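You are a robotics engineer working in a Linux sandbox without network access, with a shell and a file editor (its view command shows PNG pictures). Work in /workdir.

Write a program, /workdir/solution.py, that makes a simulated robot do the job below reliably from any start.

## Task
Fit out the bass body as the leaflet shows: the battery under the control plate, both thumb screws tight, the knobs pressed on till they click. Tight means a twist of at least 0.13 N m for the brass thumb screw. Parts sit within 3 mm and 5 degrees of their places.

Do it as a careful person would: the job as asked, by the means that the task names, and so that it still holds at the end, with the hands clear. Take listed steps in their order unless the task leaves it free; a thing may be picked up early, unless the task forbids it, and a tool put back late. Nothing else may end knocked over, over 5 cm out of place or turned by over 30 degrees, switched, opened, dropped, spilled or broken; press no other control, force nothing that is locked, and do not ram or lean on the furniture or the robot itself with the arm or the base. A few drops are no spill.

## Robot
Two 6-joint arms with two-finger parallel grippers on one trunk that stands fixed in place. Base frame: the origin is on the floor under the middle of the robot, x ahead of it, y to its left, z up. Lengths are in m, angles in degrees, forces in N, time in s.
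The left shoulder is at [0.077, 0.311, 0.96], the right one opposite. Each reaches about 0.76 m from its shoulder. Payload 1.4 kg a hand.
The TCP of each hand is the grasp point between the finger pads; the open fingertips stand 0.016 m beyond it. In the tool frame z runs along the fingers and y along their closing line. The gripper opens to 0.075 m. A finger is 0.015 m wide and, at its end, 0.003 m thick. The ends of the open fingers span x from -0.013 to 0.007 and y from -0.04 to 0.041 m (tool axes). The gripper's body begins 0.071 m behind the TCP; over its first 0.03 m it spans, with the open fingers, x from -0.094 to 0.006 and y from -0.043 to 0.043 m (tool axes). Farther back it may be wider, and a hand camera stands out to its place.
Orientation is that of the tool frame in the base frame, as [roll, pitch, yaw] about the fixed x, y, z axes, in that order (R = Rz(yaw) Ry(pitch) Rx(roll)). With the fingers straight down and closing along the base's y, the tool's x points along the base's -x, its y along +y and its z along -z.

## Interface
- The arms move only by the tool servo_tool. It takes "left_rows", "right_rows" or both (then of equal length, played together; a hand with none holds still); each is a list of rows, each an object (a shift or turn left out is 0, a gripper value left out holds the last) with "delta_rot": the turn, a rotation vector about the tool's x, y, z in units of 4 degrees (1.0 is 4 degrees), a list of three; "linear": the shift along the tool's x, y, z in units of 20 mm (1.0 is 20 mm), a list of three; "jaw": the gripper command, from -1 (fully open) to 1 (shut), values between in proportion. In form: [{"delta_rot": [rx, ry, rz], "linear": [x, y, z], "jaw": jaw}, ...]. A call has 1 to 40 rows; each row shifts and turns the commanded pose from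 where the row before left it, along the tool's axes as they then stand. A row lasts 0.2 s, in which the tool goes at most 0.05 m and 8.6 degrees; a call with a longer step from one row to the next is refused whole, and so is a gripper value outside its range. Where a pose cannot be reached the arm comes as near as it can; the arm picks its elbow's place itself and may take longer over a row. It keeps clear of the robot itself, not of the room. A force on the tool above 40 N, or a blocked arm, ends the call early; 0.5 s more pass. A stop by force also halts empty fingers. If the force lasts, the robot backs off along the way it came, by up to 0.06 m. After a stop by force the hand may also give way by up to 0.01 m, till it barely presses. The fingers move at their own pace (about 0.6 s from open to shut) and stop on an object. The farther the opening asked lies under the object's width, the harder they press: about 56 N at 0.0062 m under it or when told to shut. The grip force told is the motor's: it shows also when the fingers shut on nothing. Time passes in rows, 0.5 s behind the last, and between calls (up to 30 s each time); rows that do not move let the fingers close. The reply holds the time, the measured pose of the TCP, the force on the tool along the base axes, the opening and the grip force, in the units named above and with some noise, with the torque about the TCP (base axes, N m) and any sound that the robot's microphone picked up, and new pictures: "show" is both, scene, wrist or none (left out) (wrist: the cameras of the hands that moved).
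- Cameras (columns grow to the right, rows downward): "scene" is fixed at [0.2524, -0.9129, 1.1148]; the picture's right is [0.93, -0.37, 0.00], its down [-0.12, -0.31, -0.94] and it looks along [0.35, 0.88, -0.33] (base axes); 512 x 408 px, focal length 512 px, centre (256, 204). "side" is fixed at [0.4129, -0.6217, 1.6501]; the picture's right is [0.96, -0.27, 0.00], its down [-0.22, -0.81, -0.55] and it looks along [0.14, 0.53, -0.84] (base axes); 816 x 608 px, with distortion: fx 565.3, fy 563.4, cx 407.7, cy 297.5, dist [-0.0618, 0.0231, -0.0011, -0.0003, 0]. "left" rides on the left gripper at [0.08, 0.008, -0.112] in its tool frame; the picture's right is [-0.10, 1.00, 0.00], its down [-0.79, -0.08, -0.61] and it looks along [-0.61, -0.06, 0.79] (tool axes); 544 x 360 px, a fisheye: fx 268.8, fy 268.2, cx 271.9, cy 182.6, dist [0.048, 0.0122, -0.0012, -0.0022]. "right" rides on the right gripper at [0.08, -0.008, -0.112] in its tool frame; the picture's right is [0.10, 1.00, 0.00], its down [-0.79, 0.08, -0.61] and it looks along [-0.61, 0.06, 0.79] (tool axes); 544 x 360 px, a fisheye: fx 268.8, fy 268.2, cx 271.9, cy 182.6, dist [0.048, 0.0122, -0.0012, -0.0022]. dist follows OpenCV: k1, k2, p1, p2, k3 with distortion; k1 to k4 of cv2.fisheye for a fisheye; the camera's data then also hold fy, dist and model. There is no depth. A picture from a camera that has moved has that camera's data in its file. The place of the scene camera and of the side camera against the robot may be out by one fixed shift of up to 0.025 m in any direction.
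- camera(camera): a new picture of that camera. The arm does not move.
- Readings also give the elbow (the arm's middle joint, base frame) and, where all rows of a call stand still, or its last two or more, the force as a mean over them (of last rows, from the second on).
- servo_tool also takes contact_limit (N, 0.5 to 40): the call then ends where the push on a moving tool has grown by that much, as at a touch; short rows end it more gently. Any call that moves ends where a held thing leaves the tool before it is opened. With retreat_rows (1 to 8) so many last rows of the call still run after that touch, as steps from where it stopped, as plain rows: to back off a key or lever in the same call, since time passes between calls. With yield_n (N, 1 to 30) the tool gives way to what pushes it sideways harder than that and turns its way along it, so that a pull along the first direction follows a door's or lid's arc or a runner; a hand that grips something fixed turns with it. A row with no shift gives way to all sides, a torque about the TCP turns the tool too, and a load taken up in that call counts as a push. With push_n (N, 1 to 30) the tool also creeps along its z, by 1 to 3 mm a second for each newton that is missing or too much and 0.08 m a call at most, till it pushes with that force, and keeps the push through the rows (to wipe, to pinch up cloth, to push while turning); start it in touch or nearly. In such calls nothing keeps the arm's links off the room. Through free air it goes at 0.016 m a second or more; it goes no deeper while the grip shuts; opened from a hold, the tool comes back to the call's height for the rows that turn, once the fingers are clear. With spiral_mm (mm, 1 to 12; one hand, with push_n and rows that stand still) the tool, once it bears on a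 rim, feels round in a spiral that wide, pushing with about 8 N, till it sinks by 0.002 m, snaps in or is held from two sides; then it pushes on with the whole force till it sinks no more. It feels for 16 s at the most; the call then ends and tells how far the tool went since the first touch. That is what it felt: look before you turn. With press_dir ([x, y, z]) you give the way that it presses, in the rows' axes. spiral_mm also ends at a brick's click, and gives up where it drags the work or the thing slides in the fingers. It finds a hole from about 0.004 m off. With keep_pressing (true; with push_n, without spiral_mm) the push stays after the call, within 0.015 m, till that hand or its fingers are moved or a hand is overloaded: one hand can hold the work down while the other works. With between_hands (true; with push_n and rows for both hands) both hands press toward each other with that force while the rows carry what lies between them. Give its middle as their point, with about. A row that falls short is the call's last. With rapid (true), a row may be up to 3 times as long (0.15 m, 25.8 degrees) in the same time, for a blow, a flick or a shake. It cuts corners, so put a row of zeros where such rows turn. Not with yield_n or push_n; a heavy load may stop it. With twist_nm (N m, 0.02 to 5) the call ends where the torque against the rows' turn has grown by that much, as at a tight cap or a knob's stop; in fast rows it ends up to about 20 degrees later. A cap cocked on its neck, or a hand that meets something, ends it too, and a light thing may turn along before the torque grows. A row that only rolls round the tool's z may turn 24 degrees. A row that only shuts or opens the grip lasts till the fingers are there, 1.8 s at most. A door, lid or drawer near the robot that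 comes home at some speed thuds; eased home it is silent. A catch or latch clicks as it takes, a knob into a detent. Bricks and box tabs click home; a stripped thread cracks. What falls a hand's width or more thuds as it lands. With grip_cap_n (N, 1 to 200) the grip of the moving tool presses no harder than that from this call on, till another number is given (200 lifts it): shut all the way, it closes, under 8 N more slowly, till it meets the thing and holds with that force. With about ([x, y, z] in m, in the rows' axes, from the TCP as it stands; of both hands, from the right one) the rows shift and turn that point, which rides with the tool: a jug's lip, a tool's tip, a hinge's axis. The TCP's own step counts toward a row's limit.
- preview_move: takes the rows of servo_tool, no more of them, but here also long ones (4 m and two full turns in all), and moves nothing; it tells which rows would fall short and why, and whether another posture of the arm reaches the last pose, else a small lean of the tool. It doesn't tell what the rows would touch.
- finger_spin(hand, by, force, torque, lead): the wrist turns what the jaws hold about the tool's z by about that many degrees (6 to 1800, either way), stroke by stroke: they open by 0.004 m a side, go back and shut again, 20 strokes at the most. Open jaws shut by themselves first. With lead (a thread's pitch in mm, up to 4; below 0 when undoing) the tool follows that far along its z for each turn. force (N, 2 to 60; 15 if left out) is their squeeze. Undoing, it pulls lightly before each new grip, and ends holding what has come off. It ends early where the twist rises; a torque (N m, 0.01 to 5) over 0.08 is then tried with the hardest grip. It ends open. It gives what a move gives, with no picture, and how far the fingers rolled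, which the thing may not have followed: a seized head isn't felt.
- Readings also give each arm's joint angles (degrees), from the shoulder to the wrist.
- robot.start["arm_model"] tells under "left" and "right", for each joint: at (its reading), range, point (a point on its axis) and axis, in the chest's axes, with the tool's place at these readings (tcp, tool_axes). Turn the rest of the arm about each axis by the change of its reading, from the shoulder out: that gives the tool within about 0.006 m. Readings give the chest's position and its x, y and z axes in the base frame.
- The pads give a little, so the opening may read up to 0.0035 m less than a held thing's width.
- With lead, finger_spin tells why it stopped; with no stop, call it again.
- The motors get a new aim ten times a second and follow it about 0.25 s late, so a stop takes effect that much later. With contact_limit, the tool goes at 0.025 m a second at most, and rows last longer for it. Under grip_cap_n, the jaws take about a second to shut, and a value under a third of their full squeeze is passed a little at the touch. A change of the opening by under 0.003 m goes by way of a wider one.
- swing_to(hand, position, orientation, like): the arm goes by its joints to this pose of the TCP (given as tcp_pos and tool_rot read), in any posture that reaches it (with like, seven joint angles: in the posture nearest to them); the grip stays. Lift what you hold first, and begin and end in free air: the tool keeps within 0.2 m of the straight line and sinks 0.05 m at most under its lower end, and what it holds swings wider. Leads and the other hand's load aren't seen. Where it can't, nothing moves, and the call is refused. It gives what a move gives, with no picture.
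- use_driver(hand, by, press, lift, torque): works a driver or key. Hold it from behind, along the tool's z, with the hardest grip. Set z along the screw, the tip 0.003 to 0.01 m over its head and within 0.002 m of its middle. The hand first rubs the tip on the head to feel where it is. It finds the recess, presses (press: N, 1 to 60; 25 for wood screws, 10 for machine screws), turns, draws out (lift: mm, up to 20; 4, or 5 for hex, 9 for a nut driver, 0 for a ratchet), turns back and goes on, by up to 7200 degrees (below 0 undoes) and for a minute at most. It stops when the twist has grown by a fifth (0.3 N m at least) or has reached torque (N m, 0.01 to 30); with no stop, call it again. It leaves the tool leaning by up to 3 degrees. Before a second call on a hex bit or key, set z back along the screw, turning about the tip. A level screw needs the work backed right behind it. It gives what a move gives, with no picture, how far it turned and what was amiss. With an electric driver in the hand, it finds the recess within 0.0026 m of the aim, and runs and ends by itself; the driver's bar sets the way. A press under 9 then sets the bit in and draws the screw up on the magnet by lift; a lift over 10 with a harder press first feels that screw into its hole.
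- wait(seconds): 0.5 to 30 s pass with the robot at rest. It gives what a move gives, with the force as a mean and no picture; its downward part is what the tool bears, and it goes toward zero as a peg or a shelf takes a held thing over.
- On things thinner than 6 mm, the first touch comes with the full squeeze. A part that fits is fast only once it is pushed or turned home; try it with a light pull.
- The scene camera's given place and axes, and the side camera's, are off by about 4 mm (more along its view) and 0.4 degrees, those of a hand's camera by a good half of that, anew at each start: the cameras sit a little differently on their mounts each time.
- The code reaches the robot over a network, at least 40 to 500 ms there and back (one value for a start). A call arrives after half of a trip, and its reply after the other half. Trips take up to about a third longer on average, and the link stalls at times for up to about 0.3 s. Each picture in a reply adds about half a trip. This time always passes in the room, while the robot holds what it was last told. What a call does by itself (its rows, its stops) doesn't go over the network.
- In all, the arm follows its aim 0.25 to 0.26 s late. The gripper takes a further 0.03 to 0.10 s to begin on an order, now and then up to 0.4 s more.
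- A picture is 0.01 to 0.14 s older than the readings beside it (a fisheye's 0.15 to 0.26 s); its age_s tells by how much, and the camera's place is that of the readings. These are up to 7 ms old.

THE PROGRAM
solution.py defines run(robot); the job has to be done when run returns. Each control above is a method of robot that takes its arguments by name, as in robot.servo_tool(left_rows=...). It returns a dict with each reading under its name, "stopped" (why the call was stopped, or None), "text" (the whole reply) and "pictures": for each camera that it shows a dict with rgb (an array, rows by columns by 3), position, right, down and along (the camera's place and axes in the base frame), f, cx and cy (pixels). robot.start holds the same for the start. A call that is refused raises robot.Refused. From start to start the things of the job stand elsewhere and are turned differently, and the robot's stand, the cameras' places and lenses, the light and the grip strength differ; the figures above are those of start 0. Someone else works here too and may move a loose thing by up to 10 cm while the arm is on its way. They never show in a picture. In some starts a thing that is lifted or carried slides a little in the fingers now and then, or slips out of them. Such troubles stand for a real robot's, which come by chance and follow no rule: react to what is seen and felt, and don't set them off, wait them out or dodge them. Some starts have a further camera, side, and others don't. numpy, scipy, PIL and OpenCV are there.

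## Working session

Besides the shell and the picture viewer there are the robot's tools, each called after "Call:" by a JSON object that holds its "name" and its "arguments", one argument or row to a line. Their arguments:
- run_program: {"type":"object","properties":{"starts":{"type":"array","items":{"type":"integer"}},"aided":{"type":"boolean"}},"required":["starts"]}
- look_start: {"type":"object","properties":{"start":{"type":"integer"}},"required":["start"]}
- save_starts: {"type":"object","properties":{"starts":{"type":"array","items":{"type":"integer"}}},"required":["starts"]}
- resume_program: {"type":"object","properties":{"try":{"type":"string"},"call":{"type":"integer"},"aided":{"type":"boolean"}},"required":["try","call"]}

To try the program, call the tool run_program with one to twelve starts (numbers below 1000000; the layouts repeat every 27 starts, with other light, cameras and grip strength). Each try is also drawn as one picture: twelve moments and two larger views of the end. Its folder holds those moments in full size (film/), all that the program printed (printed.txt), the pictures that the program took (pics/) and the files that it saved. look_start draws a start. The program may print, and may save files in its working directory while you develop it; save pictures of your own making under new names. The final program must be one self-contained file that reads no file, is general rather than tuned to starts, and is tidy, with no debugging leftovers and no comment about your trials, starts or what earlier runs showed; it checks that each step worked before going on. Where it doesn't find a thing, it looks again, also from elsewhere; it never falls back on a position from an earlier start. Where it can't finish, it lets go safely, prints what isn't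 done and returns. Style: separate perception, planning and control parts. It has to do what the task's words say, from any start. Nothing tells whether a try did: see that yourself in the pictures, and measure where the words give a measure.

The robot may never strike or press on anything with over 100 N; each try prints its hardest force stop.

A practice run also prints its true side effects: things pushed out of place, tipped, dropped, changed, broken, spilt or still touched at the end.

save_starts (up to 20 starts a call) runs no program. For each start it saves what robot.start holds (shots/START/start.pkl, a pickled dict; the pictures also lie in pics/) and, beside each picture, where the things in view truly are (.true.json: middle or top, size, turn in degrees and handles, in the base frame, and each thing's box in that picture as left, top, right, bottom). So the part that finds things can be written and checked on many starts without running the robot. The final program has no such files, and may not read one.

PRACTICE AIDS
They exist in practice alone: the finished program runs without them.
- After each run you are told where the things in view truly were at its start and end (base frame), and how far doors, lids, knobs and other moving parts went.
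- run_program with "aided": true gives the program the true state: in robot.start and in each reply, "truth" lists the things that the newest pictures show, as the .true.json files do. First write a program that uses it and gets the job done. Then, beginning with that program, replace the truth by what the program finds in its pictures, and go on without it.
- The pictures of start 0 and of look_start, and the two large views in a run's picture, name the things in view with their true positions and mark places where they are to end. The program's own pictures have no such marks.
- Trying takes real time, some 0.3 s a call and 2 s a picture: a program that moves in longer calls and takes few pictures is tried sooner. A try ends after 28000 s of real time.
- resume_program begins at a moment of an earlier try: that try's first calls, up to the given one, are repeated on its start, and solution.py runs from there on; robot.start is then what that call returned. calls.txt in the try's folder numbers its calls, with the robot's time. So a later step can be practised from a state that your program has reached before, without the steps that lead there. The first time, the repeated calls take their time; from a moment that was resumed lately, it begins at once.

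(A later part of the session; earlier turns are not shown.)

```bash
cd /workdir && cat src/40_parts_seen.py src/17_parts.py; cat dev/trace.py
```

```text
# ======================================================================================================
# Perception: the parts
# ======================================================================================================

SURE_ENOUGH, STILL_THERE = 0.66, 0.5        # how like a part a picture must be to find it, and to keep it
CLEARLY = 0.2                               # how much more like it at another pose, to take that one


def behind(faces, points, eye):
    """Whether a convex piece, given by its faces, hides each point from the eye."""
    depth, rate = points @ faces[:, :3].T + faces[:, 3] + 0.3 * MM, (eye - points) @ faces[:, :3].T
    crossing = -depth / np.where(rate == 0, 1e-12, rate)
    return np.where(rate < 0, crossing, 0).max(1) < np.where(rate < 0, 1, crossing).min(1)


def part_lines(kind, pose, eye):
    """The contours of a part that this eye can see: the outline of its main piece, and its details."""
    eye = apply(invert(pose), eye)
    spacing = max(norm(eye) / 100, kind.radius / 20)
    loops = [silhouette(piece, eye) for piece in kind.pieces] + kind.marks
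    outline, *details = [trace(loop, spacing, 6) for loop in loops]
    details = np.vstack([outline[:0]] + details)
    return carry_contour(pose, outline), carry_contour(pose, details[~behind(kind.faces, details[:, :3], eye)])


def fit_part(kind, guess, views, freedom):
    """The pose that lays a part's lines on the edges in some views.  Each row of freedom is a twist by which the
    guess may well be out."""
    def observe(values, reach):
        pose, profiles, all_rates = nudge(guess, values @ freedom), [], []
        for view in views:
            contour = np.vstack(part_lines(kind, pose, view.eye))
            seen, strength, rates = view.edges(contour, reach, view.clear)
            profiles.append(strength)
            all_rates.append(twist_rates(contour[seen, :3], rates, pose[:3, 3]) @ freedom.T)
        return np.vstack(profiles), np.vstack(all_rates)

    return nudge(guess, align(observe, len(freedom))[0] @ freedom)


def leeway(level, height, tilt, yaw):
    """The freedom of a part that stands on something, from spreads in mm and degrees."""
    return np.diag(np.r_[MM * np.array([level, level, height]), np.radians([tilt, tilt, yaw])])


def ramp(values, zero, one):
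    return np.clip((values - zero) / (one - zero), 0, 1)


def local_median(values, mask):
    coarse = np.uint8(np.clip(128 + 100 * values * mask, 0, 255))[::4, ::4]
    return cv2.resize(np.float32(cv2.medianBlur(coarse, 31)), values.shape[::-1]) / 100 - 1.28


def colour_maps(rgb, grey, table, felt):
    """How well each pixel has each colour, from 0 to 255.  grey is the table's colour; table and felt are masks."""
    red, green, blue = cv2.split(np.log((cv2.GaussianBlur(rgb, (0, 0), 0.7) + 6) / (grey + 6)))
    warm, purple, yellow = red - blue, red + blue - 2 * green, green - blue
    light = green - felt * (np.median(green[felt > 0]) if felt.any() else 0)
    light -= local_median(light, table | felt)
    tint, deep = yellow - local_median(yellow, table), purple - 0.3 * warm
    maps = {"brass": ramp(-purple - np.maximum(0.6 * warm - 0.25, 0.16), -0.04, 0.04) * ramp(yellow, 0.22, 0.34),
            "cream": ramp(tint + 0.15 * light, 0.03, 0.11) * ramp(warm, 0.55, 0.42) * ramp(purple, 0.0, -0.04),
            "rosewood": ramp(purple + 0.25 * warm, 0.05, 0.13) * ramp(abs(warm - 0.48), 0.43, 0.28) * ramp(light, 0.1, -0.25),
            "blue": ramp(deep - (np.median(deep[felt > 0]) if felt.sum() > 500 else 0.05), 0.09, 0.2) * ramp(warm, -0.15, -0.35),
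            "black": ramp(light - 1.2 * felt * np.clip(warm + 0.3, -0.1, 0.25), -0.45, -0.9) * ramp(abs(warm), 0.55, 0.4)
            * ramp(yellow, 0.25, 0.15),
            "plain": ramp(abs(warm + 0.1), 0.65, 0.5) * ramp(abs(purple), 0.2, 0.1) * ramp(light, -1.1, -0.7)}
    return {name: np.uint8(255 * shares) for name, shares in maps.items()}


def edge_support(view, contour):
    """How much of a contour is in view, and how much of that lies on edges; both from 0 to 1."""
    if not len(contour):
        return 0.0, 0.0
    seen, strength, _ = view.edges(contour, 2, view.clear)
    offsets, weights = edge_peaks(strength)
    return seen.mean(), np.minimum(2 * weights * (np.abs(offsets) < 1.0), 1).max(1).sum() / max(len(weights), 1)


def shows_patch(kind, pose, view):
    return kind.patch is not None and apply(invert(pose), view.eye)[2] > kind.patch[0, 2]


def likeness(kind, pose, view):
    """How much of a part at this pose would be in view, and how like it the picture is there (1 is perfect)."""
    outline, details = part_lines(kind, pose, view.eye)
    (in_view, on_edge), (details_in_view, details_on_edge) = edge_support(view, outline), edge_support(view, details)
    if in_view < 0.3:
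        return 0.0, 0.0
    detail = 0.25 * details_in_view * min(len(details) / 8, 1) * (details_on_edge - 0.3)
    if kind.colour not in view.colours:
        return in_view, on_edge + detail

    def share(colour, mask):
        return cv2.mean(view.colours[colour], mask & view.clear & ~(view.body * (pose[2, 3] < BODY_TOP - 5 * MM)))[0] / 255

    inside = view.paint([outline[:, :3]])
    ring = cv2.dilate(inside, disc(5)) - cv2.dilate(inside, disc(2))
    inside = cv2.erode(inside, disc(1))
    if shows_patch(kind, pose, view):
        patch, other_end = (view.paint([apply(pose @ turn(Z, yaw), kind.patch)]) & inside for yaw in (0, 180))
        detail += 0.3 * (share(kind.colour, other_end) - share(kind.colour, patch))
        inside -= patch
    coloured = share(kind.colour, inside) - share(kind.colour, ring & view.ground)
    cluttered = 1 - share("plain", ring & view.ground) if (ring & view.ground).any() else 0.0
    return in_view, 0.5 * on_edge + 0.5 * coloured - 0.3 * cluttered + detail


def appraise(kind, pose, views):
    """The likeness over several views; a part that stands upright is thought a little likelier."""
    in_view, scores = np.transpose([likeness(kind, pose, view) for view in views])
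    return in_view @ scores / max(in_view.sum(), 0.85) - (0.04 if kind is SCREW else 0.12) * (tilt_of(pose) > 12)


def cover_blob(kind, poses, view, feature, pixel):
    """Tries a part's silhouettes near a pixel.  Returned are the sum of feature under the best, and its pose."""
    loops = [view.project(silhouette(apply(pose, kind.pieces[0]), view.eye)) - pixel for pose in poses]
    half = int(min(np.abs(np.vstack(loops)).max(), 150)) + 2
    window = cv2.getRectSubPix(feature, (4 * half + 1, 4 * half + 1), pixel.tolist())
    matches = []
    for pose, loop in zip(poses, loops):
        template = cv2.fillPoly(np.zeros((2 * half + 1,) * 2, np.float32), [np.int32((loop + half) * 8)], 1, shift=3)
        if shows_patch(kind, pose, view):
            cv2.fillPoly(template, [np.int32((view.project(apply(pose, kind.patch)) - pixel + half) * 8)], -1, shift=3)
        matches.append(cv2.minMaxLoc(cv2.matchTemplate(window, template, cv2.TM_CCORR))[1::2])
    best = matches.index(max(matches))
    before, after = view.on_level(np.array([pixel, pixel + matches[best][1] - half]), poses[best][2, 3])
    return matches[best][0], shift(*(after - before)) @ poses[best]


def guesses_at(kinds, view, feature, pixel, level):
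    """The kinds and rough poses of parts on a level that would account for a blob of colour at a pixel."""
    guesses = []
    for kind in kinds:
        for rest in (UPRIGHT, *kind.rests):
            poses = kind.resting(rest, 15 if kind.radius < 0.02 else 10)
            middles = apply(poses, kind.pieces[0]).mean(1)
            poses[:, :3, 3] += view.on_level(pixel, level + middles[0, 2]) - middles
            cover, pose = cover_blob(kind, poses, view, feature, pixel)
            guesses.append((cover, kind, pose))
            if len(poses) > 18:
                turned_round = poses[np.argmin(dot(poses[:, 0, :3], pose[0, :3]))]
                guesses.append((cover, kind, cover_blob(kind, [turned_round], view, feature, pixel)[1]))
    best = max(guess[0] for guess in guesses)
    return [(kind, pose) for cover, kind, pose in guesses if cover > (0.75 if tilt_of(pose) > 1 else 0.3) * best]


def plate_guesses(view, region):
    """Rough poses of the control plate, which mirrors the room and so is known by its outline alone."""
    def doubled_slopes(image):
        across, down = (np.atleast_3d(cv2.Sobel(image, cv2.CV_32F, *order)) for order in ((1, 0), (0, 1)))
        slopes = np.dstack([(across ** 2 - down ** 2).sum(2), (2 * across * down).sum(2)])
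        return slopes / (norm(slopes)[..., None] + 0.3)

    grid, small, level = Grid(0.002, (0.1, -0.7), (0.95, 0.7)), Grid(0.002, (-0.09, -0.09), (0.091, 0.091)), TABLE + 0.017
    pixels = view.project(grid.at_height(level))
    slopes = doubled_slopes(np.log(sample(view.rgb, pixels) + 10))
    slopes *= cv2.erode(sample(view.ground & region, pixels, cv2.INTER_NEAREST), disc(1))[..., None]
    matches = []
    for yaw in range(0, 180, 3):
        outline = small.mask([apply(turn(Z, yaw), silhouette(PLATE.pieces[0], 10 * Z))])
        template = doubled_slopes(cv2.GaussianBlur(np.float32(outline), (0, 0), 0.8))
        _, score, _, corner = cv2.minMaxLoc(cv2.matchTemplate(slopes, template, cv2.TM_CCORR))
        matches.append((score, *(grid.xy[corner[::-1]] - small.low), level + 2 * MM, yaw))
    peaks = [match for n, match in enumerate(matches) if match >= max(matches[n - 1], matches[(n + 1) % len(matches)])]
    return [(PLATE, level_pose(*match[1:])) for match in sorted(peaks)[-3:]]


@dataclass(eq=False)
class Part:
    kind: Kind
    pose: np.ndarray
    score: float = 0.0
    seat: int = None

    @property
    def pieces(self):
        return [apply(self.pose, piece) for piece in self.kind.pieces]

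    def overlaps(self, other):
        """Whether two parts would take up the same room, seen from above."""
        outlines = [cv2.convexHull(np.float32(part.pieces[0][:, :2] / MM)) for part in (self, other)]
        return cv2.intersectConvexConvex(*outlines)[0] > 0.3 * min(map(cv2.contourArea, outlines))


def best_part(guesses, views):
    """Fits guesses from the last of some views, and returns the part that all of them bear out best."""
    parts = []
    for kind, guess in guesses:
        freedom = leeway(1.2, 0.5, 0.5, 6)
        if kind is PLATE:
            freedom = np.vstack([leeway(2, 0.5, 2.5, 1.5), np.r_[0.006 * unit(guess[:3, 3] - views[-1].eye), 0, 0, 0]])
        pose = fit_part(kind, guess, views, freedom)
        parts.append(Part(kind, pose, appraise(kind, pose, views)))
    return max(parts, key=lambda part: part.score, default=None)


def better_fit(kind, pose, views, *freedoms):
    """Fits a part with ever more freedom, and takes more only where that is clearly better.  Returned are its pose
    and whether more than the first was needed."""
    fits = [fit_part(kind, pose, views, freedom) for freedom in freedoms]
    scores = np.mean([[likeness(kind, fit, view)[1] for fit in fits] for view in views], 0)
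    best = np.argmax(scores - CLEARLY * np.arange(len(fits)))
    return fits[best], best > 0


def leeway_in_hand(tool, slide, swivel):
    """The freedom of a part between the pads, which hold it across their faces, from spreads in mm and degrees."""
    across = tool[:3, 1]
    shifts = MM * np.array([slide * unit(np.cross(across, Z)), 0.6 * slide * Z, 0.6 * across])
    turns = np.radians([swivel * across, (0.3 + 0.4 * slide) * Z])
    return np.r_[np.pad(shifts, ((0, 0), (0, 3))), np.pad(turns, ((0, 0), (3, 0)))]


def find_parts(kinds, views, level_at, region=1):
    """The parts of these kinds in a region of the last view.  level_at gives the height of the ground at a pixel."""
    view, parts = views[-1], []
    if PLATE in kinds:
        parts.append(best_part(plate_guesses(view, region), views))
    for colour, shares in view.colours.items():
        alike = [kind for kind in kinds if kind.colour == colour]
        blobs = cv2.morphologyEx((shares > 127) & view.ground & region, cv2.MORPH_OPEN, disc(2))
        feature = np.float32(shares / 127 - 0.9)
        feature = np.where(view.ground, feature, np.minimum(feature, 0.2) * view.clear)
        for _ in range(10 * bool(alike)):
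            count, labels, stats, middles = cv2.connectedComponentsWithStats(blobs)
            sizes = stats[1:, 4] * (norm(view.on_level(middles[1:], TABLE) - view.eye) / view.focal[0]) ** 2
            sizes[sizes > 12 * max(kind.radius for kind in alike) ** 2] = 0
            if count < 2 or sizes.max() < 0.35 * min(kind.radius for kind in alike) ** 2:
                break
            blob = 1 + np.argmax(sizes)
            part = best_part(guesses_at(alike, view, feature, middles[blob], level_at(middles[blob])), views)
            spent = labels == blob
            if part and part.score > SURE_ENOUGH:
                parts.append(part)
                spent = view.paint([silhouette(apply(part.pose, part.kind.corners), view.eye)], 3) > 0
                feature[spent] = -0.3
            blobs[spent] = 0
    return [part for part in parts if part and part.score > SURE_ENOUGH]


def bevelled(length, width, low, high, radius, bevel, x=0.0):
    return np.vstack([block(length, width, low + bevel, high - bevel, x, 0, radius),
                      block(length - 2 * bevel, width - 2 * bevel, low, high, x, 0, radius)])


@dataclass(eq=False)
class Kind:
    """A kind of part.  Its frame lies in its middle, and has the body's axes when the part is in its seat."""
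    name: str
    side: str               # the hand on whose side such parts are laid out
    colour: str
    pieces: list            # its convex pieces, the main one first
    marks: list             # lines on its upper face
    period: int             # the turn about z that leaves it as it was; 0 if it is round
    seats: list             # where its middle belongs, in the body's frame (mm)
    entry: float            # how far above its seat it stands if it misses it (mm)
    holds: list             # where the fingers may take it: (point, direction across the fingers, width)
    hold_height: float      # how far above such a point the fingertips then are (mm)
    rests: tuple = ()       # the turns from upright in which it may lie as well
    patch: np.ndarray = None    # a stretch of its upper face that hasn't its colour

    def __post_init__(self):
        self.corners = np.vstack(self.pieces)
        self.radius = norm(self.corners).max()
        self.faces = ConvexHull(self.pieces[0]).equations

    def resting(self, rest, step, whole_turn=False):
        """The part lying this way on the level z = 0, at all yaws that differ."""
        period = self.period if abs(rest[2, 2]) > 0.9 and not whole_turn else 360
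        return shift(z=-apply(rest, self.corners)[:, 2].min()) @ turn(Z, np.arange(0, period or 1, step)) @ rest


UPRIGHT, ON_SIDES, ON_END, UPSIDE_DOWN = np.eye(4), turn(X, (90, -90)), turn(Y, 90), turn(X, 180)
ON_TIP_AND_RIM = turn(Y, 53)
TERMINAL_PATCH = oblong(13.5, 24, 7.9, 14.8)
SHAFTS = [step * SHAFT_PITCH for step in (1, 0, -1)]

SADDLE = Kind(
    "saddle", "left", "brass", [bevelled(21.5, 14.5, -7.5, 7.5, 0.9, 0.9)], marks=[oblong(20, 4.5, 7.5)], period=180,
    seats=[(-65.2, y, 10.2) for y in (-28.2, -9.4, 9.4, 28.2)], entry=4.2,
    holds=[((0, y, 0), 90, 22) for y in (0, -3.5, 3.5)] + [((0, 0, 0), 0, 15)], hold_height=7.4,
    rests=(*ON_SIDES, ON_END, UPSIDE_DOWN))
CREAM_PICKUP = Kind(
    "cream pickup", "left", "cream", [bevelled(28, 55, -12, 12.5, 4.1, 1.5)],
    marks=[circle(3.8, 12.5, 0, y) for y in (-13.55, -5.5, 5.5, 13.55)], period=180,
    seats=[(124.25, -20.95, 0), (91.7, 21, 0)], entry=11,
    holds=[((0, y, 0), 90, 28) for y in (0, -16, 16)] + [((x, 0, 0), 0, 55) for x in (0, -6, 6)], hold_height=10.8,
    rests=(ON_SIDES[0], ON_END, UPSIDE_DOWN))
LONG_PICKUP = Kind(
    "long pickup", "left", "black", [bevelled(19.3, 93.4, -12, 11.5, 3.8, 1.1)],
    marks=[circle(4.9, 11.5, 0, 19.05 * pair + side) for pair in (-1.5, -0.5, 0.5, 1.5) for side in (-4, 4)],
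    period=180, seats=[(0, 0, 0)], entry=11,
    holds=[((0, y, 0), 90, 20) for y in (0, -18, 18, -36, 36)], hold_height=10.8, rests=(ON_END, UPSIDE_DOWN))
THUMB_REST = Kind(
    "thumb rest", "right", "rosewood", [bevelled(64, 14, -8, 8, 1.5, 1.4)],
    marks=[circle(4.55, 8, x) for x in (-22.1, 22.1)], period=180, seats=[(61.5, 84.4, 8)], entry=8,
    holds=[((x, 0, 0), 0, 14) for x in (0, -22, 22)] + [((0, 0, 0), 90, 64)], hold_height=4, rests=(ON_SIDES[0],))
BATTERY = Kind(
    "battery", "right", "blue", [bevelled(45.4, 25.2, -8.5, 7.9, 0.9, 0.5, -0.7)], marks=[TERMINAL_PATCH], period=360,
    seats=[(CAVITY_X, CAVITY_Y, -25.2)], entry=5.5,
    holds=[((0, y, 0), 90, 48) for y in (0, -5, 5)] + [((x, 0, 0), 0, 26) for x in (0, -14, 14)], hold_height=7,
    rests=(*ON_SIDES, UPSIDE_DOWN), patch=TERMINAL_PATCH)
PLATE = Kind(
    "control plate", "right", "chrome", [block(169, 50, -3.5, -2, radius=22.5)]
    + [cylinder(6, -2, 14, x) for x in SHAFTS] + [cylinder(16, -14.5, -3.5, x) for x in SHAFTS],
    marks=[circle(4.1, -2, x) for x in (-74, 74)], period=180, seats=[(CAVITY_X, CAVITY_Y, 3)], entry=11,
    holds=[((0, 0, 0), direction, 6) for direction in range(0, 180, 15)], hold_height=13.5)
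SCREW = Kind(
    "thumb screw", "right", "brass",
    [np.vstack([cylinder(19.5, 1.5, 9.3), cylinder(18.1, 0.8, 10)]), cylinder(3.6, -10, 0.8)], marks=[], period=0,
    seats=[(CAVITY_X + x, CAVITY_Y, 7.1) for x in (SCREW_SPAN, -SCREW_SPAN)], entry=4.5,
    holds=[((0, 0, 5.4), 0, 20), ((0, 0, -9.5), 0, 4)], hold_height=2.5, rests=(ON_END, ON_TIP_AND_RIM, UPSIDE_DOWN))
KNOB = Kind(
    "knob", "right", "black", [np.vstack([cylinder(19.5, -9.5, 5.6), circle(13.5, 8.8)])], marks=[], period=0,
    seats=[(CAVITY_X + x, CAVITY_Y, 14) for x in SHAFTS], entry=13,
    holds=[((0, 0, 0), 0, 20)], hold_height=3, rests=(ON_END, UPSIDE_DOWN))
KINDS = (SADDLE, CREAM_PICKUP, LONG_PICKUP, THUMB_REST, BATTERY, PLATE, SCREW, KNOB)
cv2.setNumThreads(1)
NAME={'saddle':SADDLE,'cream':CREAM_PICKUP,'long':LONG_PICKUP,'rest':THUMB_REST,'battery':BATTERY,'plate':PLATE,'screw':SCREW,'knob':KNOB}
SHORT={v:k for k,v in NAME.items()}; CUR={}
_print=print
def print(*a,**k):
    if not k: say('PRINT',*a)
    if k or 'fitted' not in str(a[0]) or 'All' in str(a[0]): _print(*a,**k)
def after(owner,name):
    def deco(f):
        old=getattr(owner,name) if owner else globals()[name]
        def new(*a,**k):
            r=old(*a,**k)
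            try: f(r,*a,**k)
            except Exception: say('TRACEERR',traceback.format_exc()[-300:])
            return r
        setattr(owner,name,new) if owner else globals().__setitem__(name,new)
    return deco
def before(owner,name):
    def deco(f):
        old=getattr(owner,name)
        def new(*a,**k): f(*a,**k); return old(*a,**k)
        setattr(owner,name,new)
    return deco
def true(kind,pose):
    a=CUR.get('arm'); T=(a.reply.get('truth') or []) if a else []; W=CUR['W']
    for t in T:
        if 'body' in t['name']: CUR['body']=t['centre']
    c=[t for t in T if SHORT[kind] in t['name']]
    if not c or 'body' not in CUR: return ''
    off=(apply(W.body.pose,BODY_MIDDLE)-CUR['body'])*(1,1,0); t=min(c,key=lambda t:norm(t['centre']+off-pose[:3,3]))
    return 'TRUE %s yaw%+d tilt%d z%.3f'%((t['centre']+off-pose[:3,3])*1000,wrap(t['yaw']-yaw_of(pose),kind.period or 360),t['tilt'],t['centre'][2])
def pdesc(p): return '%s(%d,%d,%d y%d t%d s%.2f)'%(SHORT[p.kind],*(p.pose[:3,3]*1000),yaw_of(p.pose),tilt_of(p.pose),p.score)
def tdesc(a,T): J=a.model.rough_joints(T); return 'r%.2f t%d j6:%d m%d'%(a.model.span(T[:3,3]),round((180-tilt_of(T))*np.sign(-T[2,0])),J[5],a.model.margin(J))
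@before(Calibration,'update')
def _(c,*a,**k): CUR['sup']=''; CUR['pl']=c.state[-9:].copy()
@after(Calibration,'correct')
def _(r,*a,**k): CUR['sup']+=' '.join('%d/%d'%(x.sum(),len(x)) for x in r.values())+' | '
@after(Calibration,'update')
def _(r,c,*a,**k):
    d=(c.state[-9:]-CUR['pl'])*np.tile([1000,1000,2],3)
    if abs(d).max()>3: CUR['sup']+='MOVED %s'%d
@after(Arm,'look')
def _(v,a):
    CUR['arm']=a; CUR['W']=W=a.world; say('look',a.hand[0],CUR.get('sup'))
    with open('views.pk','ab') as f: pickle.dump(dict(n=REC.n,hand=a.hand,pose=v.pose,state=W.calibration.state.copy(),root=np.float32(W.calibration.root),found=[x.found for x in W.calibration.fixtures],parts=[(SHORT[p.kind],p.pose,p.score,p.seat) for p in W.parts],held=a.part and (SHORT[a.part.kind],a.hold),tool=a.pose,bare=np.packbits(W.bare),mishaps=W.mishaps),f)
@after(Job,'survey')
def _(r,j,h): say('SURVEY',h,r,j.world.body.place*(1000,1000,1),j.world.trays[h].place*(1000,1000,1),*map(pdesc,[p for p in j.world.parts if p.kind.side==h]))
@before(Job,'inspect')
def _(j,p): say('== inspect',pdesc(p))
@after(Job,'inspect')
def _(r,j,p): say('found',pdesc(r),true(r.kind,r.pose))
@before(Worker,'pick')
def _(a,p,t): say('PICK',SHORT[p.kind],a.hand[0],'seat',t.seat,'pinch'*t.pinch,'w%d'%(t.width*1000),tdesc(a,p.pose@t.grasp),'>',tdesc(a,t.target@t.grasp),apply(t.grasp,FINGERTIPS)*1000,t.target[:3,3]*1000)
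@before(Worker,'push')
def _(a,p): say('PUSH',a.hand[0],tdesc(a,p.tool),p.way*1000)
@after(Worker,'push')
def _(r,a,p): say('gone',r*1000)
@after(Worker,'pick')
def _(r,a,p,t): say('gripped %.1f'%(a.gap*1000),a.reply[a.hand+'_grip_force'])
@before(World,'confirm')
def _(W,p,v): CUR['pose']=p.pose
@after(World,'confirm')
def _(r,W,p,v): say('confirm',r,np.round(likeness(p.kind,p.pose,v),2).tolist(),mmdeg(twist_between(CUR['pose'],p.pose)),true(p.kind,p.pose))
@after(Arm,'descend')
def _(r,a,*x,**k): say(' descend',-mmdeg(r)[:3],'trim',mmdeg(a.trim)[:3])
@after(Arm,'move')
def _(r,a,goal,speed=.04):
    if speed<.03: say(' push',-mmdeg(r)[:3],a.reply[a.hand+'_wrist_force'],'gap%.1f'%(a.gap*1000))
_ta=Worker.twists_along
def _tw(a,p):
    L=[]
    try:
        for t in _ta(a,p): L.append(int(t*100)); yield t
    finally: say(' stroke',len(p),'z%.1f'%((a.pose[2,3]-p[-1][2,3])*1000),'gap%.1f'%(a.gap*1000),*L)
Worker.twists_along=_tw
@before(Worker,'lift_off')
def _(a): CUR['z']=a.pose[2,3]; CUR['g']=a.gap
@after(Worker,'lift_off')
def _(r,a): say(' lift',r,'%.1f gap %.1f>%.1f'%((a.pose[2,3]-CUR['z'])*1000,CUR['g']*1000,a.gap*1000))
@after(None,'better_fit')
def _(r,kind,pose,views,*fr):
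    if (len(fr)>2 or fr[0][2,2]<1e-4) and not r[1]: return
    f=[fit_part(kind,pose,views,x) for x in fr]
    say(' holdfit' if len(fr)>2 else ' seatfit' if len(views)==1 else ' fit',SHORT[kind],'STRAYED'*int(r[1]),*['%.2f/%.2f %s'%(*likeness(kind,x,views[-1])[::-1],mmdeg(twist_between(pose,x))) for x in f],true(kind,r[0]))
@before(Worker,'sight_hold')
def _(a,e): CUR['e']=e
@after(Worker,'sight_hold')
def _(r,a,e): say(' hold',mmdeg(twist_between(a.pose@e,a.pose@a.hold)),true(a.part.kind,a.pose@a.hold))
@after(Pecks,'went_in')
def _(r,p,o,h): say(' PECK',o[:2]*1000,'%.1f'%(h*1000),r)
@after(World,'sight_plate')
def _(r,W,v):
    for p in W.seated(PLATE): say(' plate',mmdeg(twist_between(W.seat_pose(PLATE,0),p.pose))[[0,1,5]],np.round(likeness(PLATE,p.pose,v),2).tolist())
_run=run
def run(robot):
    robot=record(robot); t0=time.time()
    try: _run(robot)
    except Exception: say('CRASH',traceback.format_exc()); _print(traceback.format_exc()[-120:])
    _print(REC.n,'calls, cpu %d s, wall %d s'%(time.process_time(),time.time()-t0))
```

```bash
cd /workdir && N=9000 W=220 ./tt 017 4 'PRINT|PICK|PECK|SURVEY|PUSH|gone|found|!' 
```

```text
21 SURVEY right True [610.4 -69.1 177.1] [433.4 -349.8 -0.2] plate(717,-390,739 y88 t1 s0.56) knob(619,-265,729 y0 t0 s0.79) knob(600,-313,729 y0 t0 s0.61) screw(465,-519,729 y0 t0 s0.76) screw(345,-383,732 y1 t52 s0.71)
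40 SURVEY left True [618.1 -72.8 176.7] [443.9 224.4 -0.4] long(548,223,737 y0 t0 s0.86) saddle(626,248,727 y71 t0 s0.90) saddle(334,344,727 y94 t0 s0.89) saddle(355,154,732 y103 t0 s0.79) cream(236,204,731 y-1 t0 s0.95)
41 PUSH r r0.49 t5 j6:-55 m25 [-159.6 9.3 0. ]
61 gone [-128.8 14.2 -0. ]
67 PUSH r r0.41 t0 j6:-49 m45 [-42.8 -0.7 0. ]
79 gone [-12.2 5.8 -0. ]
85 PUSH r r0.41 t0 j6:-49 m44 [-42.9 -0.7 0. ]
97 gone [-12.3 4.9 -0. ]
103 PUSH r r0.41 t0 j6:-49 m44 [-42.8 -0.7 0. ]
115 gone [-12.4 5.5 -0. ]
127 found saddle(333,343,728 y95 t0 s1.01) TRUE [-3.7 1.7 -1.7] yaw+0 tilt0 z0.727
127 PICK saddle l seat 0 w15 r0.28 t42 j6:-106 m11 > r0.60 t42 j6:-28 m21 [0. 0. 9.4] [570.9 -24.2 772.2]
148 PECK [0. 0.] 5.2 False
155 PECK [-0. 0.] 3.4 False
162 PECK [0.1 -0.9] 3.5 False
174 PECK [0.8 1. ] 4.1 False
186 PECK [-1.5 -0.3] 3.1 False
198 PECK [1.5 -1. ] 4.1 False
210 PECK [-0.5 1.9] 2.8 False
222 PECK [-1. -2.] 3.2 False
234 PECK [2.2 0.8] 4.2 False
235 PRINT saddle: it doesn't go into its seat
249 found saddle(355,156,733 y104 t0 s0.96) TRUE [-2.6 2.9 -1.3] yaw+0 tilt0 z0.732
250 PICK saddle r seat 0 w22 r0.54 t48 j6:41 m53 > r0.58 t48 j6:-63 m13 [0. 0. 9.4] [571.2 -24.3 772.2]
277 PECK [0. 0.] 3.5 False
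284 PECK [-0. 0.] 2.7 False
291 PECK [0.1 -0.9] 3.8 False
298 PECK [0.8 1. ] 3.5 False
310 PECK [-1.5 -0.3] 3.4 False
322 PECK [1.5 -1. ] 4.7 False
334 PECK [-0.5 1.9] 3.8 False
346 PECK [-1. -2.] 3.0 False
353 PECK [2.2 0.8] 4.2 False
354 PRINT saddle: it doesn't go into its seat
370 found saddle(255,118,726 y169 t0 s0.98) TRUE [-1.8 1.1 1.2] yaw+0 tilt0 z0.728
371 PICK saddle r seat 0 w15 r0.46 t30 j6:-111 m6 > r0.58 t30 j6:27 m20 [0. 0. 9.4] [572.9 -23.1 772.2]
394 PECK [0. 0.] 3.0 False
401 PECK [-0. 0.] 3.4 False
413 PECK [0.1 -0.9] 3.2 False
420 PECK [0.8 1. ] 3.2 False
427 PECK [-1.5 -0.3] 2.0 False
439 PECK [1.5 -1. ] 3.0 False
446 PECK [-0.5 1.9] 2.4 False
458 PECK [-1. -2.] 3.7 False
470 PECK [2.2 0.8] 3.7 False
471 PRINT saddle: it doesn't go into its seat
500 SURVEY left True [508.6 -52.4 181.2] [444.5 225.8 -0.2] saddle(626,248,727 y71 t0 s0.90) saddle(233,-55,727 y-100 t0 s1.01) saddle(252,118,727 y130 t0 s0.98) long(549,225,737 y0 t0 s0.85) cream(259,301,731 y84 t0 s0.
506 found saddle(255,118,727 y130 t0 s0.90) TRUE [-2.6 -0.2 0.5] yaw+0 tilt0 z0.728
507 PICK saddle r seat None w15 r0.46 t30 j6:-67 m50 > r0.54 t30 j6:-21 m45 [0. 0. 7.4] [560. -504. 727.5]
526 PICK saddle r seat 0 w22 r0.54 t-36 j6:-99 m18 > r0.58 t-36 j6:107 m10 [0. 0. 9.4] [573.3 -22.7 772.2]
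541 PRINT saddle: the fingers didn't get down beside it
547 found saddle(431,378,727 y54 t0 s0.92) TRUE [-2.4 1.3 -0.7] yaw+0 tilt0 z0.727
547 PICK saddle l seat 0 w22 r0.37 t54 j6:50 m41 > r0.60 t54 j6:55 m6 [0. 3.5 9.4] [573.1 -22.9 772.2]
568 PECK [0. 0.] 3.0 False
580 PECK [-0. 0.] -0.7 True
585 PRINT saddle: fitted
591 found saddle(233,-56,726 y-100 t0 s0.95) TRUE [-0.5 -0.1 1.5] yaw+0 tilt0 z0.728
591 PICK saddle r seat None w15 r0.30 t0 j6:-20 m56 > r0.46 t0 j6:-12 m22 [0. 0. 7.4] [252. 118. 727.5]
609 PICK saddle r seat 1 w22 r0.46 t-24 j6:61 m16 > r0.57 t-24 j6:106 m7 [0. 3.5 9.4] [573.3 -42.2 772.2]
625 PRINT saddle: the fingers didn't get down beside it
632 found saddle(250,117,726 y-99 t0 s0.94) TRUE [-1.9 0.8 1.3] yaw+0 tilt0 z0.728
633 PICK saddle r seat 1 w22 r0.46 t-24 j6:60 m16 > r0.57 t-24 j6:106 m8 [0. 3.5 9.4] [573.2 -42.2 772.2]
649 PRINT saddle: the fingers didn't get down beside it
668 SURVEY left True [508.2 -52.7 181.1] [444.3 225.5 -0.2] saddle(566,-502,727 y0 t0 s0.90) saddle(572,-23,772 y-178 t0 s0.92) long(548,225,737 y0 t0 s0.85) saddle(250,117,727 y82 t0 s0.90) cream(236,204,731 y-1 t0 s0.9
674 found saddle(250,117,726 y80 t0 s0.93) TRUE [-1.6 0.7 1.2] yaw+0 tilt0 z0.728
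675 PICK saddle r seat None w15 r0.46 t18 j6:-13 m57 > r0.54 t18 j6:29 m20 [0. 0. 7.4] [532. -562. 727.5]
694 PICK saddle r seat 1 w22 r0.54 t-42 j6:108 m9 > r0.57 t-42 j6:104 m13 [-0. -3.5 9.4] [573.2 -42. 772.2]
710 PECK [0. 0.] -0.7 True
715 PRINT saddle: fitted
721 found saddle(626,249,727 y68 t0 s0.89) TRUE [-3.2 2.2 -0.4] yaw+0 tilt0 z0.727
721 PICK saddle l seat None w22 r0.56 t30 j6:17 m26 > r0.39 t30 j6:27 m52 [-0. 0. 7.4] [232. -54. 727.5]
740 PICK saddle r seat 2 w22 r0.31 t-24 j6:-22 m33 > r0.56 t-24 j6:104 m10 [0. 3.5 9.4] [573.6 -60.9 772.2]
756 PRINT saddle: the fingers didn't get down beside it
761 found saddle(230,-51,727 y0 t0 s0.99) TRUE [0.2 -0.3 0.9] yaw+0 tilt0 z0.728
761 PICK saddle r seat 2 w22 r0.31 t-24 j6:-22 m33 > r0.56 t-24 j6:104 m11 [0. 3.5 9.4] [573.6 -61. 772.2]
762 ! servo_tool {'right hand out of reach, approached as far as the arm can': "row 27 (row 27: the arm would meet the robot's body; short by 0.008 m and 0.0 degrees)"}
763 PRINT saddle: the arm fell short of a pose
768 found saddle(230,-52,727 y0 t0 s0.96) TRUE [0.3 0.2 0.5] yaw+0 tilt0 z0.728
768 PICK saddle r seat None w22 r0.30 t24 j6:-34 m32 > r0.54 t24 j6:-60 m19 [0. 0. 7.4] [532. -562. 727.5]
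769 ! servo_tool {'right hand out of reach, approached as far as the arm can': "row 32 (row 32: the arm would meet the robot's body; short by 0.007 m and 0.0 degrees)"}
770 PRINT saddle: the arm fell short of a pose
789 SURVEY left True [507.7 -53.5 181. ] [444.3 225.3 -0.2] saddle(566,-502,727 y0 t0 s0.90) saddle(572,-24,772 y-179 t0 s0.92) cream(259,300,731 y83 t0 s0.94) saddle(572,-43,772 y-179 t0 s0.93) saddle(230,-52,727 y0 t0 
794 found cream(260,300,731 y83 t0 s0.81) TRUE [-3. -0.4 0.5] yaw+0 tilt0 z0.732
794 PICK cream l seat 0 w55 r0.20 t0 j6:-69 m25 > r0.47 t0 j6:-41 m20 [0. 0. 10.8] [383. -34.8 762. ]
815 PECK [0. 0.] -0.4 True
820 PRINT cream pickup: fitted
825 found cream(237,204,732 y-1 t1 s0.89) TRUE [-2. 0.7 -0.5] yaw+0 tilt0 z0.732
826 PICK cream r seat 1 w28 r0.52 t12 j6:-16 m18 > r0.41 t12 j6:-58 m52 [0. -16. 10.8] [416.3 -76. 762. ]
848 PECK [0. 0.] 0.3 True
853 PRINT cream pickup: fitted
859 found long(549,224,736 y0 t1 s0.87) TRUE [-2.6 1.3 0.3] yaw+0 tilt0 z0.737
859 PICK long l seat 0 w20 r0.49 t42 j6:93 m20 > r0.57 t42 j6:51 m25 [0. 0. 10.8] [507.5 -53.5 762. ]
875 PECK [0. 0.] 1.0 True
880 PRINT long pickup: fitted
886 found rest(234,-363,728 y101 t0 s0.80) TRUE [0.4 1.1 -0.9] yaw+0 tilt0 z0.728
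886 PICK rest r seat 0 w14 r0.19 t0 j6:46 m22 > r0.42 t0 j6:19 m38 [0. 0. 4.] [447.7 -139.1 770. ]
902 PECK [0. 0.] -0.9 True
907 PRINT thumb rest: fitted
912 found battery(361,-474,728 y66 t0 s1.08) TRUE [2.1 1.7 -1. ] yaw+0 tilt0 z0.728
912 PICK battery r seat None w26 r0.35 t30 j6:91 m26 > r0.60 t30 j6:0 m16 [0. 0. 7.] [376. 210. 733.5]
933 PICK battery l seat 0 w48 r0.33 t30 j6:15 m35 > r0.54 t30 j6:61 m17 [0. 5. 9.] [528.9 30.9 736.8]
954 PECK [0. 0.] 3.9 False
966 PECK [-0. 0.] 0.0 True
971 PRINT battery: fitted
977 found plate(507,-394,741 y4 t2 s0.89) TRUE [-0.2 2. -0.1] yaw+0 tilt2 z0.741
977 PICK plate r seat 0 w6 r0.45 t32 j6:-63 m54 > r0.57 t30 j6:-9 m30 [0. 0. 13.5] [528.9 30.9 765. ]
993 PECK [0. 0.] 1.0 True
998 PRINT control plate: fitted
1004 found screw(471,-519,730 y-1 t0 s0.84) TRUE [1.4 2.7 -0.4] yaw-85 tilt0 z0.730
1004 PICK screw r seat 1 w20 r0.46 t42 j6:67 m48 > r0.63 t42 j6:-16 m19 [0. 0. 7.9] [602.5 32.1 769.1]
1021 PECK [0. 0.] 5.2 False
1028 PECK [-0. 0.] 4.6 False
1040 PECK [0.1 -0.9] 3.9 False
1052 PECK [0.8 1. ] 5.1 False
1059 PECK [-1.5 -0.3] 4.5 False
1071 PECK [1.5 -1. ] 4.7 False
1083 PECK [-0.5 1.9] 4.5 False
1095 PECK [-1. -2.] 4.1 False
1102 PECK [2.2 0.8] 4.3 False
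1109 PECK [-2.4 1. ] 5.1 False
1121 PECK [1.1 -2.4] 3.9 False
1133 PECK [0.9 2.7] 3.9 False
1145 PECK [-2.6 -1.5] 4.8 False
1152 PECK [3. -0.7] 4.0 False
1153 PRINT thumb screw: it doesn't go into its seat
1168 found screw(380,-502,730 y1 t0 s0.78) TRUE [1.9 1.2 -0.7] yaw-82 tilt0 z0.730
1168 PICK screw r seat 1 w20 r0.37 t54 j6:4 m22 > r0.63 t54 j6:35 m22 [0. 0. 7.9] [602.5 36.5 769.1]
1189 PECK [0. 0.] 3.0 False
1201 PECK [-0. 0.] 0.3 True
```

```bash
cd /workdir && N=5000 W=200 ./tt 017 4 '^(12[7-9]|1[3-6][0-9]|57[0-9]|56[0-9]|58[0-5]) ' ; ls runs/017_start4 | head -30; cat runs/017_start4/printed.txt | tail -5
```

```text
127 look l 0/0 79/90 0/0 | 0/0 79/90 0/0 | 0/0 79/90 29/167 | 
127 fit saddle 1.15/1.00 [-0.1 -0.1 0.3 -0. -0. 0.1] 1.15/1.00 [-0.1 -0.2 0.4 -0.3 -0.1 0.2] TRUE [-3.7 1.7 -1.7] yaw+0 tilt0 z0.727
127 found saddle(333,343,728 y95 t0 s1.01) TRUE [-3.7 1.7 -1.7] yaw+0 tilt0 z0.727
127 PICK saddle l seat 0 w15 r0.28 t42 j6:-106 m11 > r0.60 t42 j6:-28 m21 [0. 0. 9.4] [570.9 -24.2 772.2]
129 look l 0/0 20/42 0/0 | 0/0 20/42 0/0 | 0/0 20/42 16/125 | 
129 confirm True [1.0, 1.0] [-0.1 -1.9 -0.7 -0.1 0. 0.3] TRUE [-3.6 3.7 -1. ] yaw+0 tilt0 z0.727
133 descend [0.2 -1.1 0.8] trim [-0.1 -0.4 -0. ]
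136 lift True 21.4 gap 13.8>13.8
136 gripped 13.8 49.6
138 look l 86/88 18/21 0/6 | 85/88 18/21 1/6 | 85/88 17/21 36/116 | 
138 hold [0.1 -0.4 -0.3 -0. 0.2 -0.3] TRUE [0.1 2.6 -0.7] yaw+0 tilt1 z0.798
147 descend [0. -1.2 1.8] trim [3.1 -1.3 6.7]
148 push [2.8 -2.5 12.2] [-2.9, 2.0, 0.8] gap13.8
148 PECK [0. 0.] 5.2 False
150 look l 91/92 17/22 2/8 | 90/92 17/22 3/8 | 91/92 17/22 36/118 | 
150 hold [0. -0.4 -0.3 -0. 0.2 -0.3] TRUE [0.1 2.5 -0.6] yaw+0 tilt0 z0.796
154 descend [-0.1 0.3 1.4] trim [1.2 0.6 -0. ]
155 push [0.9 -0.9 10.4] [-1.9, -0.6, 3.9] gap13.8
155 PECK [-0. 0.] 3.4 False
157 look l 102/103 20/23 1/8 | 102/103 20/23 1/8 | 101/103 20/23 40/117 | 
157 hold [-1.6 -0.2 -1.1 0. -0.4 0. ] TRUE [2.1 2.5 0.9] yaw+0 tilt1 z0.790
161 descend [-0.6 -0.7 0.8] trim [2.6 1.1 0.9]
162 push [0. -0.2 10.5] [-0.4, -1.4, 3.2] gap13.8
162 PECK [0.1 -0.9] 3.5 False
164 look l 99/102 18/23 2/9 | 99/102 18/23 2/9 | 100/102 18/23 35/163 | 
164 hold [-0.1 -0.3 -0.1 -0. 0.1 -0.1] TRUE [0.1 2.8 -0.8] yaw+0 tilt1 z0.790
567 descend [1.2 -0.6 3.2] trim [0.6 -3.2 3.7]
568 push [1.3 -1.4 10. ] [-8.6, 3.4, 2.1] gap20.9
568 PECK [0. 0.] 3.0 False
570 look l 172/187 0/0 17/116 | 174/187 0/0 17/113 | 172/187 0/0 10/63 | 
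570 hold [-0.3 -0. -0.2 0.1 0. 0. ] TRUE [0. 2.2 -0.1] yaw+0 tilt0 z0.794
579 descend [-0.6 0.3 -1. ] trim [0.2 -0.8 -0.4]
580 push [0.7 0.1 6.3] [-4.4, 1.1, 2.0] gap20.9
580 PECK [-0. 0.] -0.7 True
581 push [0.1 -0.7 10.6] [0.4, 2.2, 3.7] gap20.9
585 look l 167/186 0/0 12/120 | 166/186 0/0 23/120 | 167/185 0/0 44/176 | 
585 seatfit saddle 0.53/1.00 [0.4 0.7 -1.3 0. 0.1 -0.9] 0.56/1.00 [0.6 1.4 -0.6 -8.7 0.1 1.8] TRUE [-0. 1.3 1.1] yaw+0 tilt0 z0.772
585 PRINT saddle: fitted
585 == inspect saddle(233,-55,727 y-100 t0 s1.01)
calls.txt
film
film.png
log.pk
pics
printed.txt
solution.py
trace.txt
views.pk
thumb screw: it doesn't go into its seat
                                                      ^^^^^^^^^^^^^^^^^^^^^^^^^^^^^^^^^^^^
RuntimeError: dev time limit

1532 calls, cpu 152 s, wall 4301 s
```

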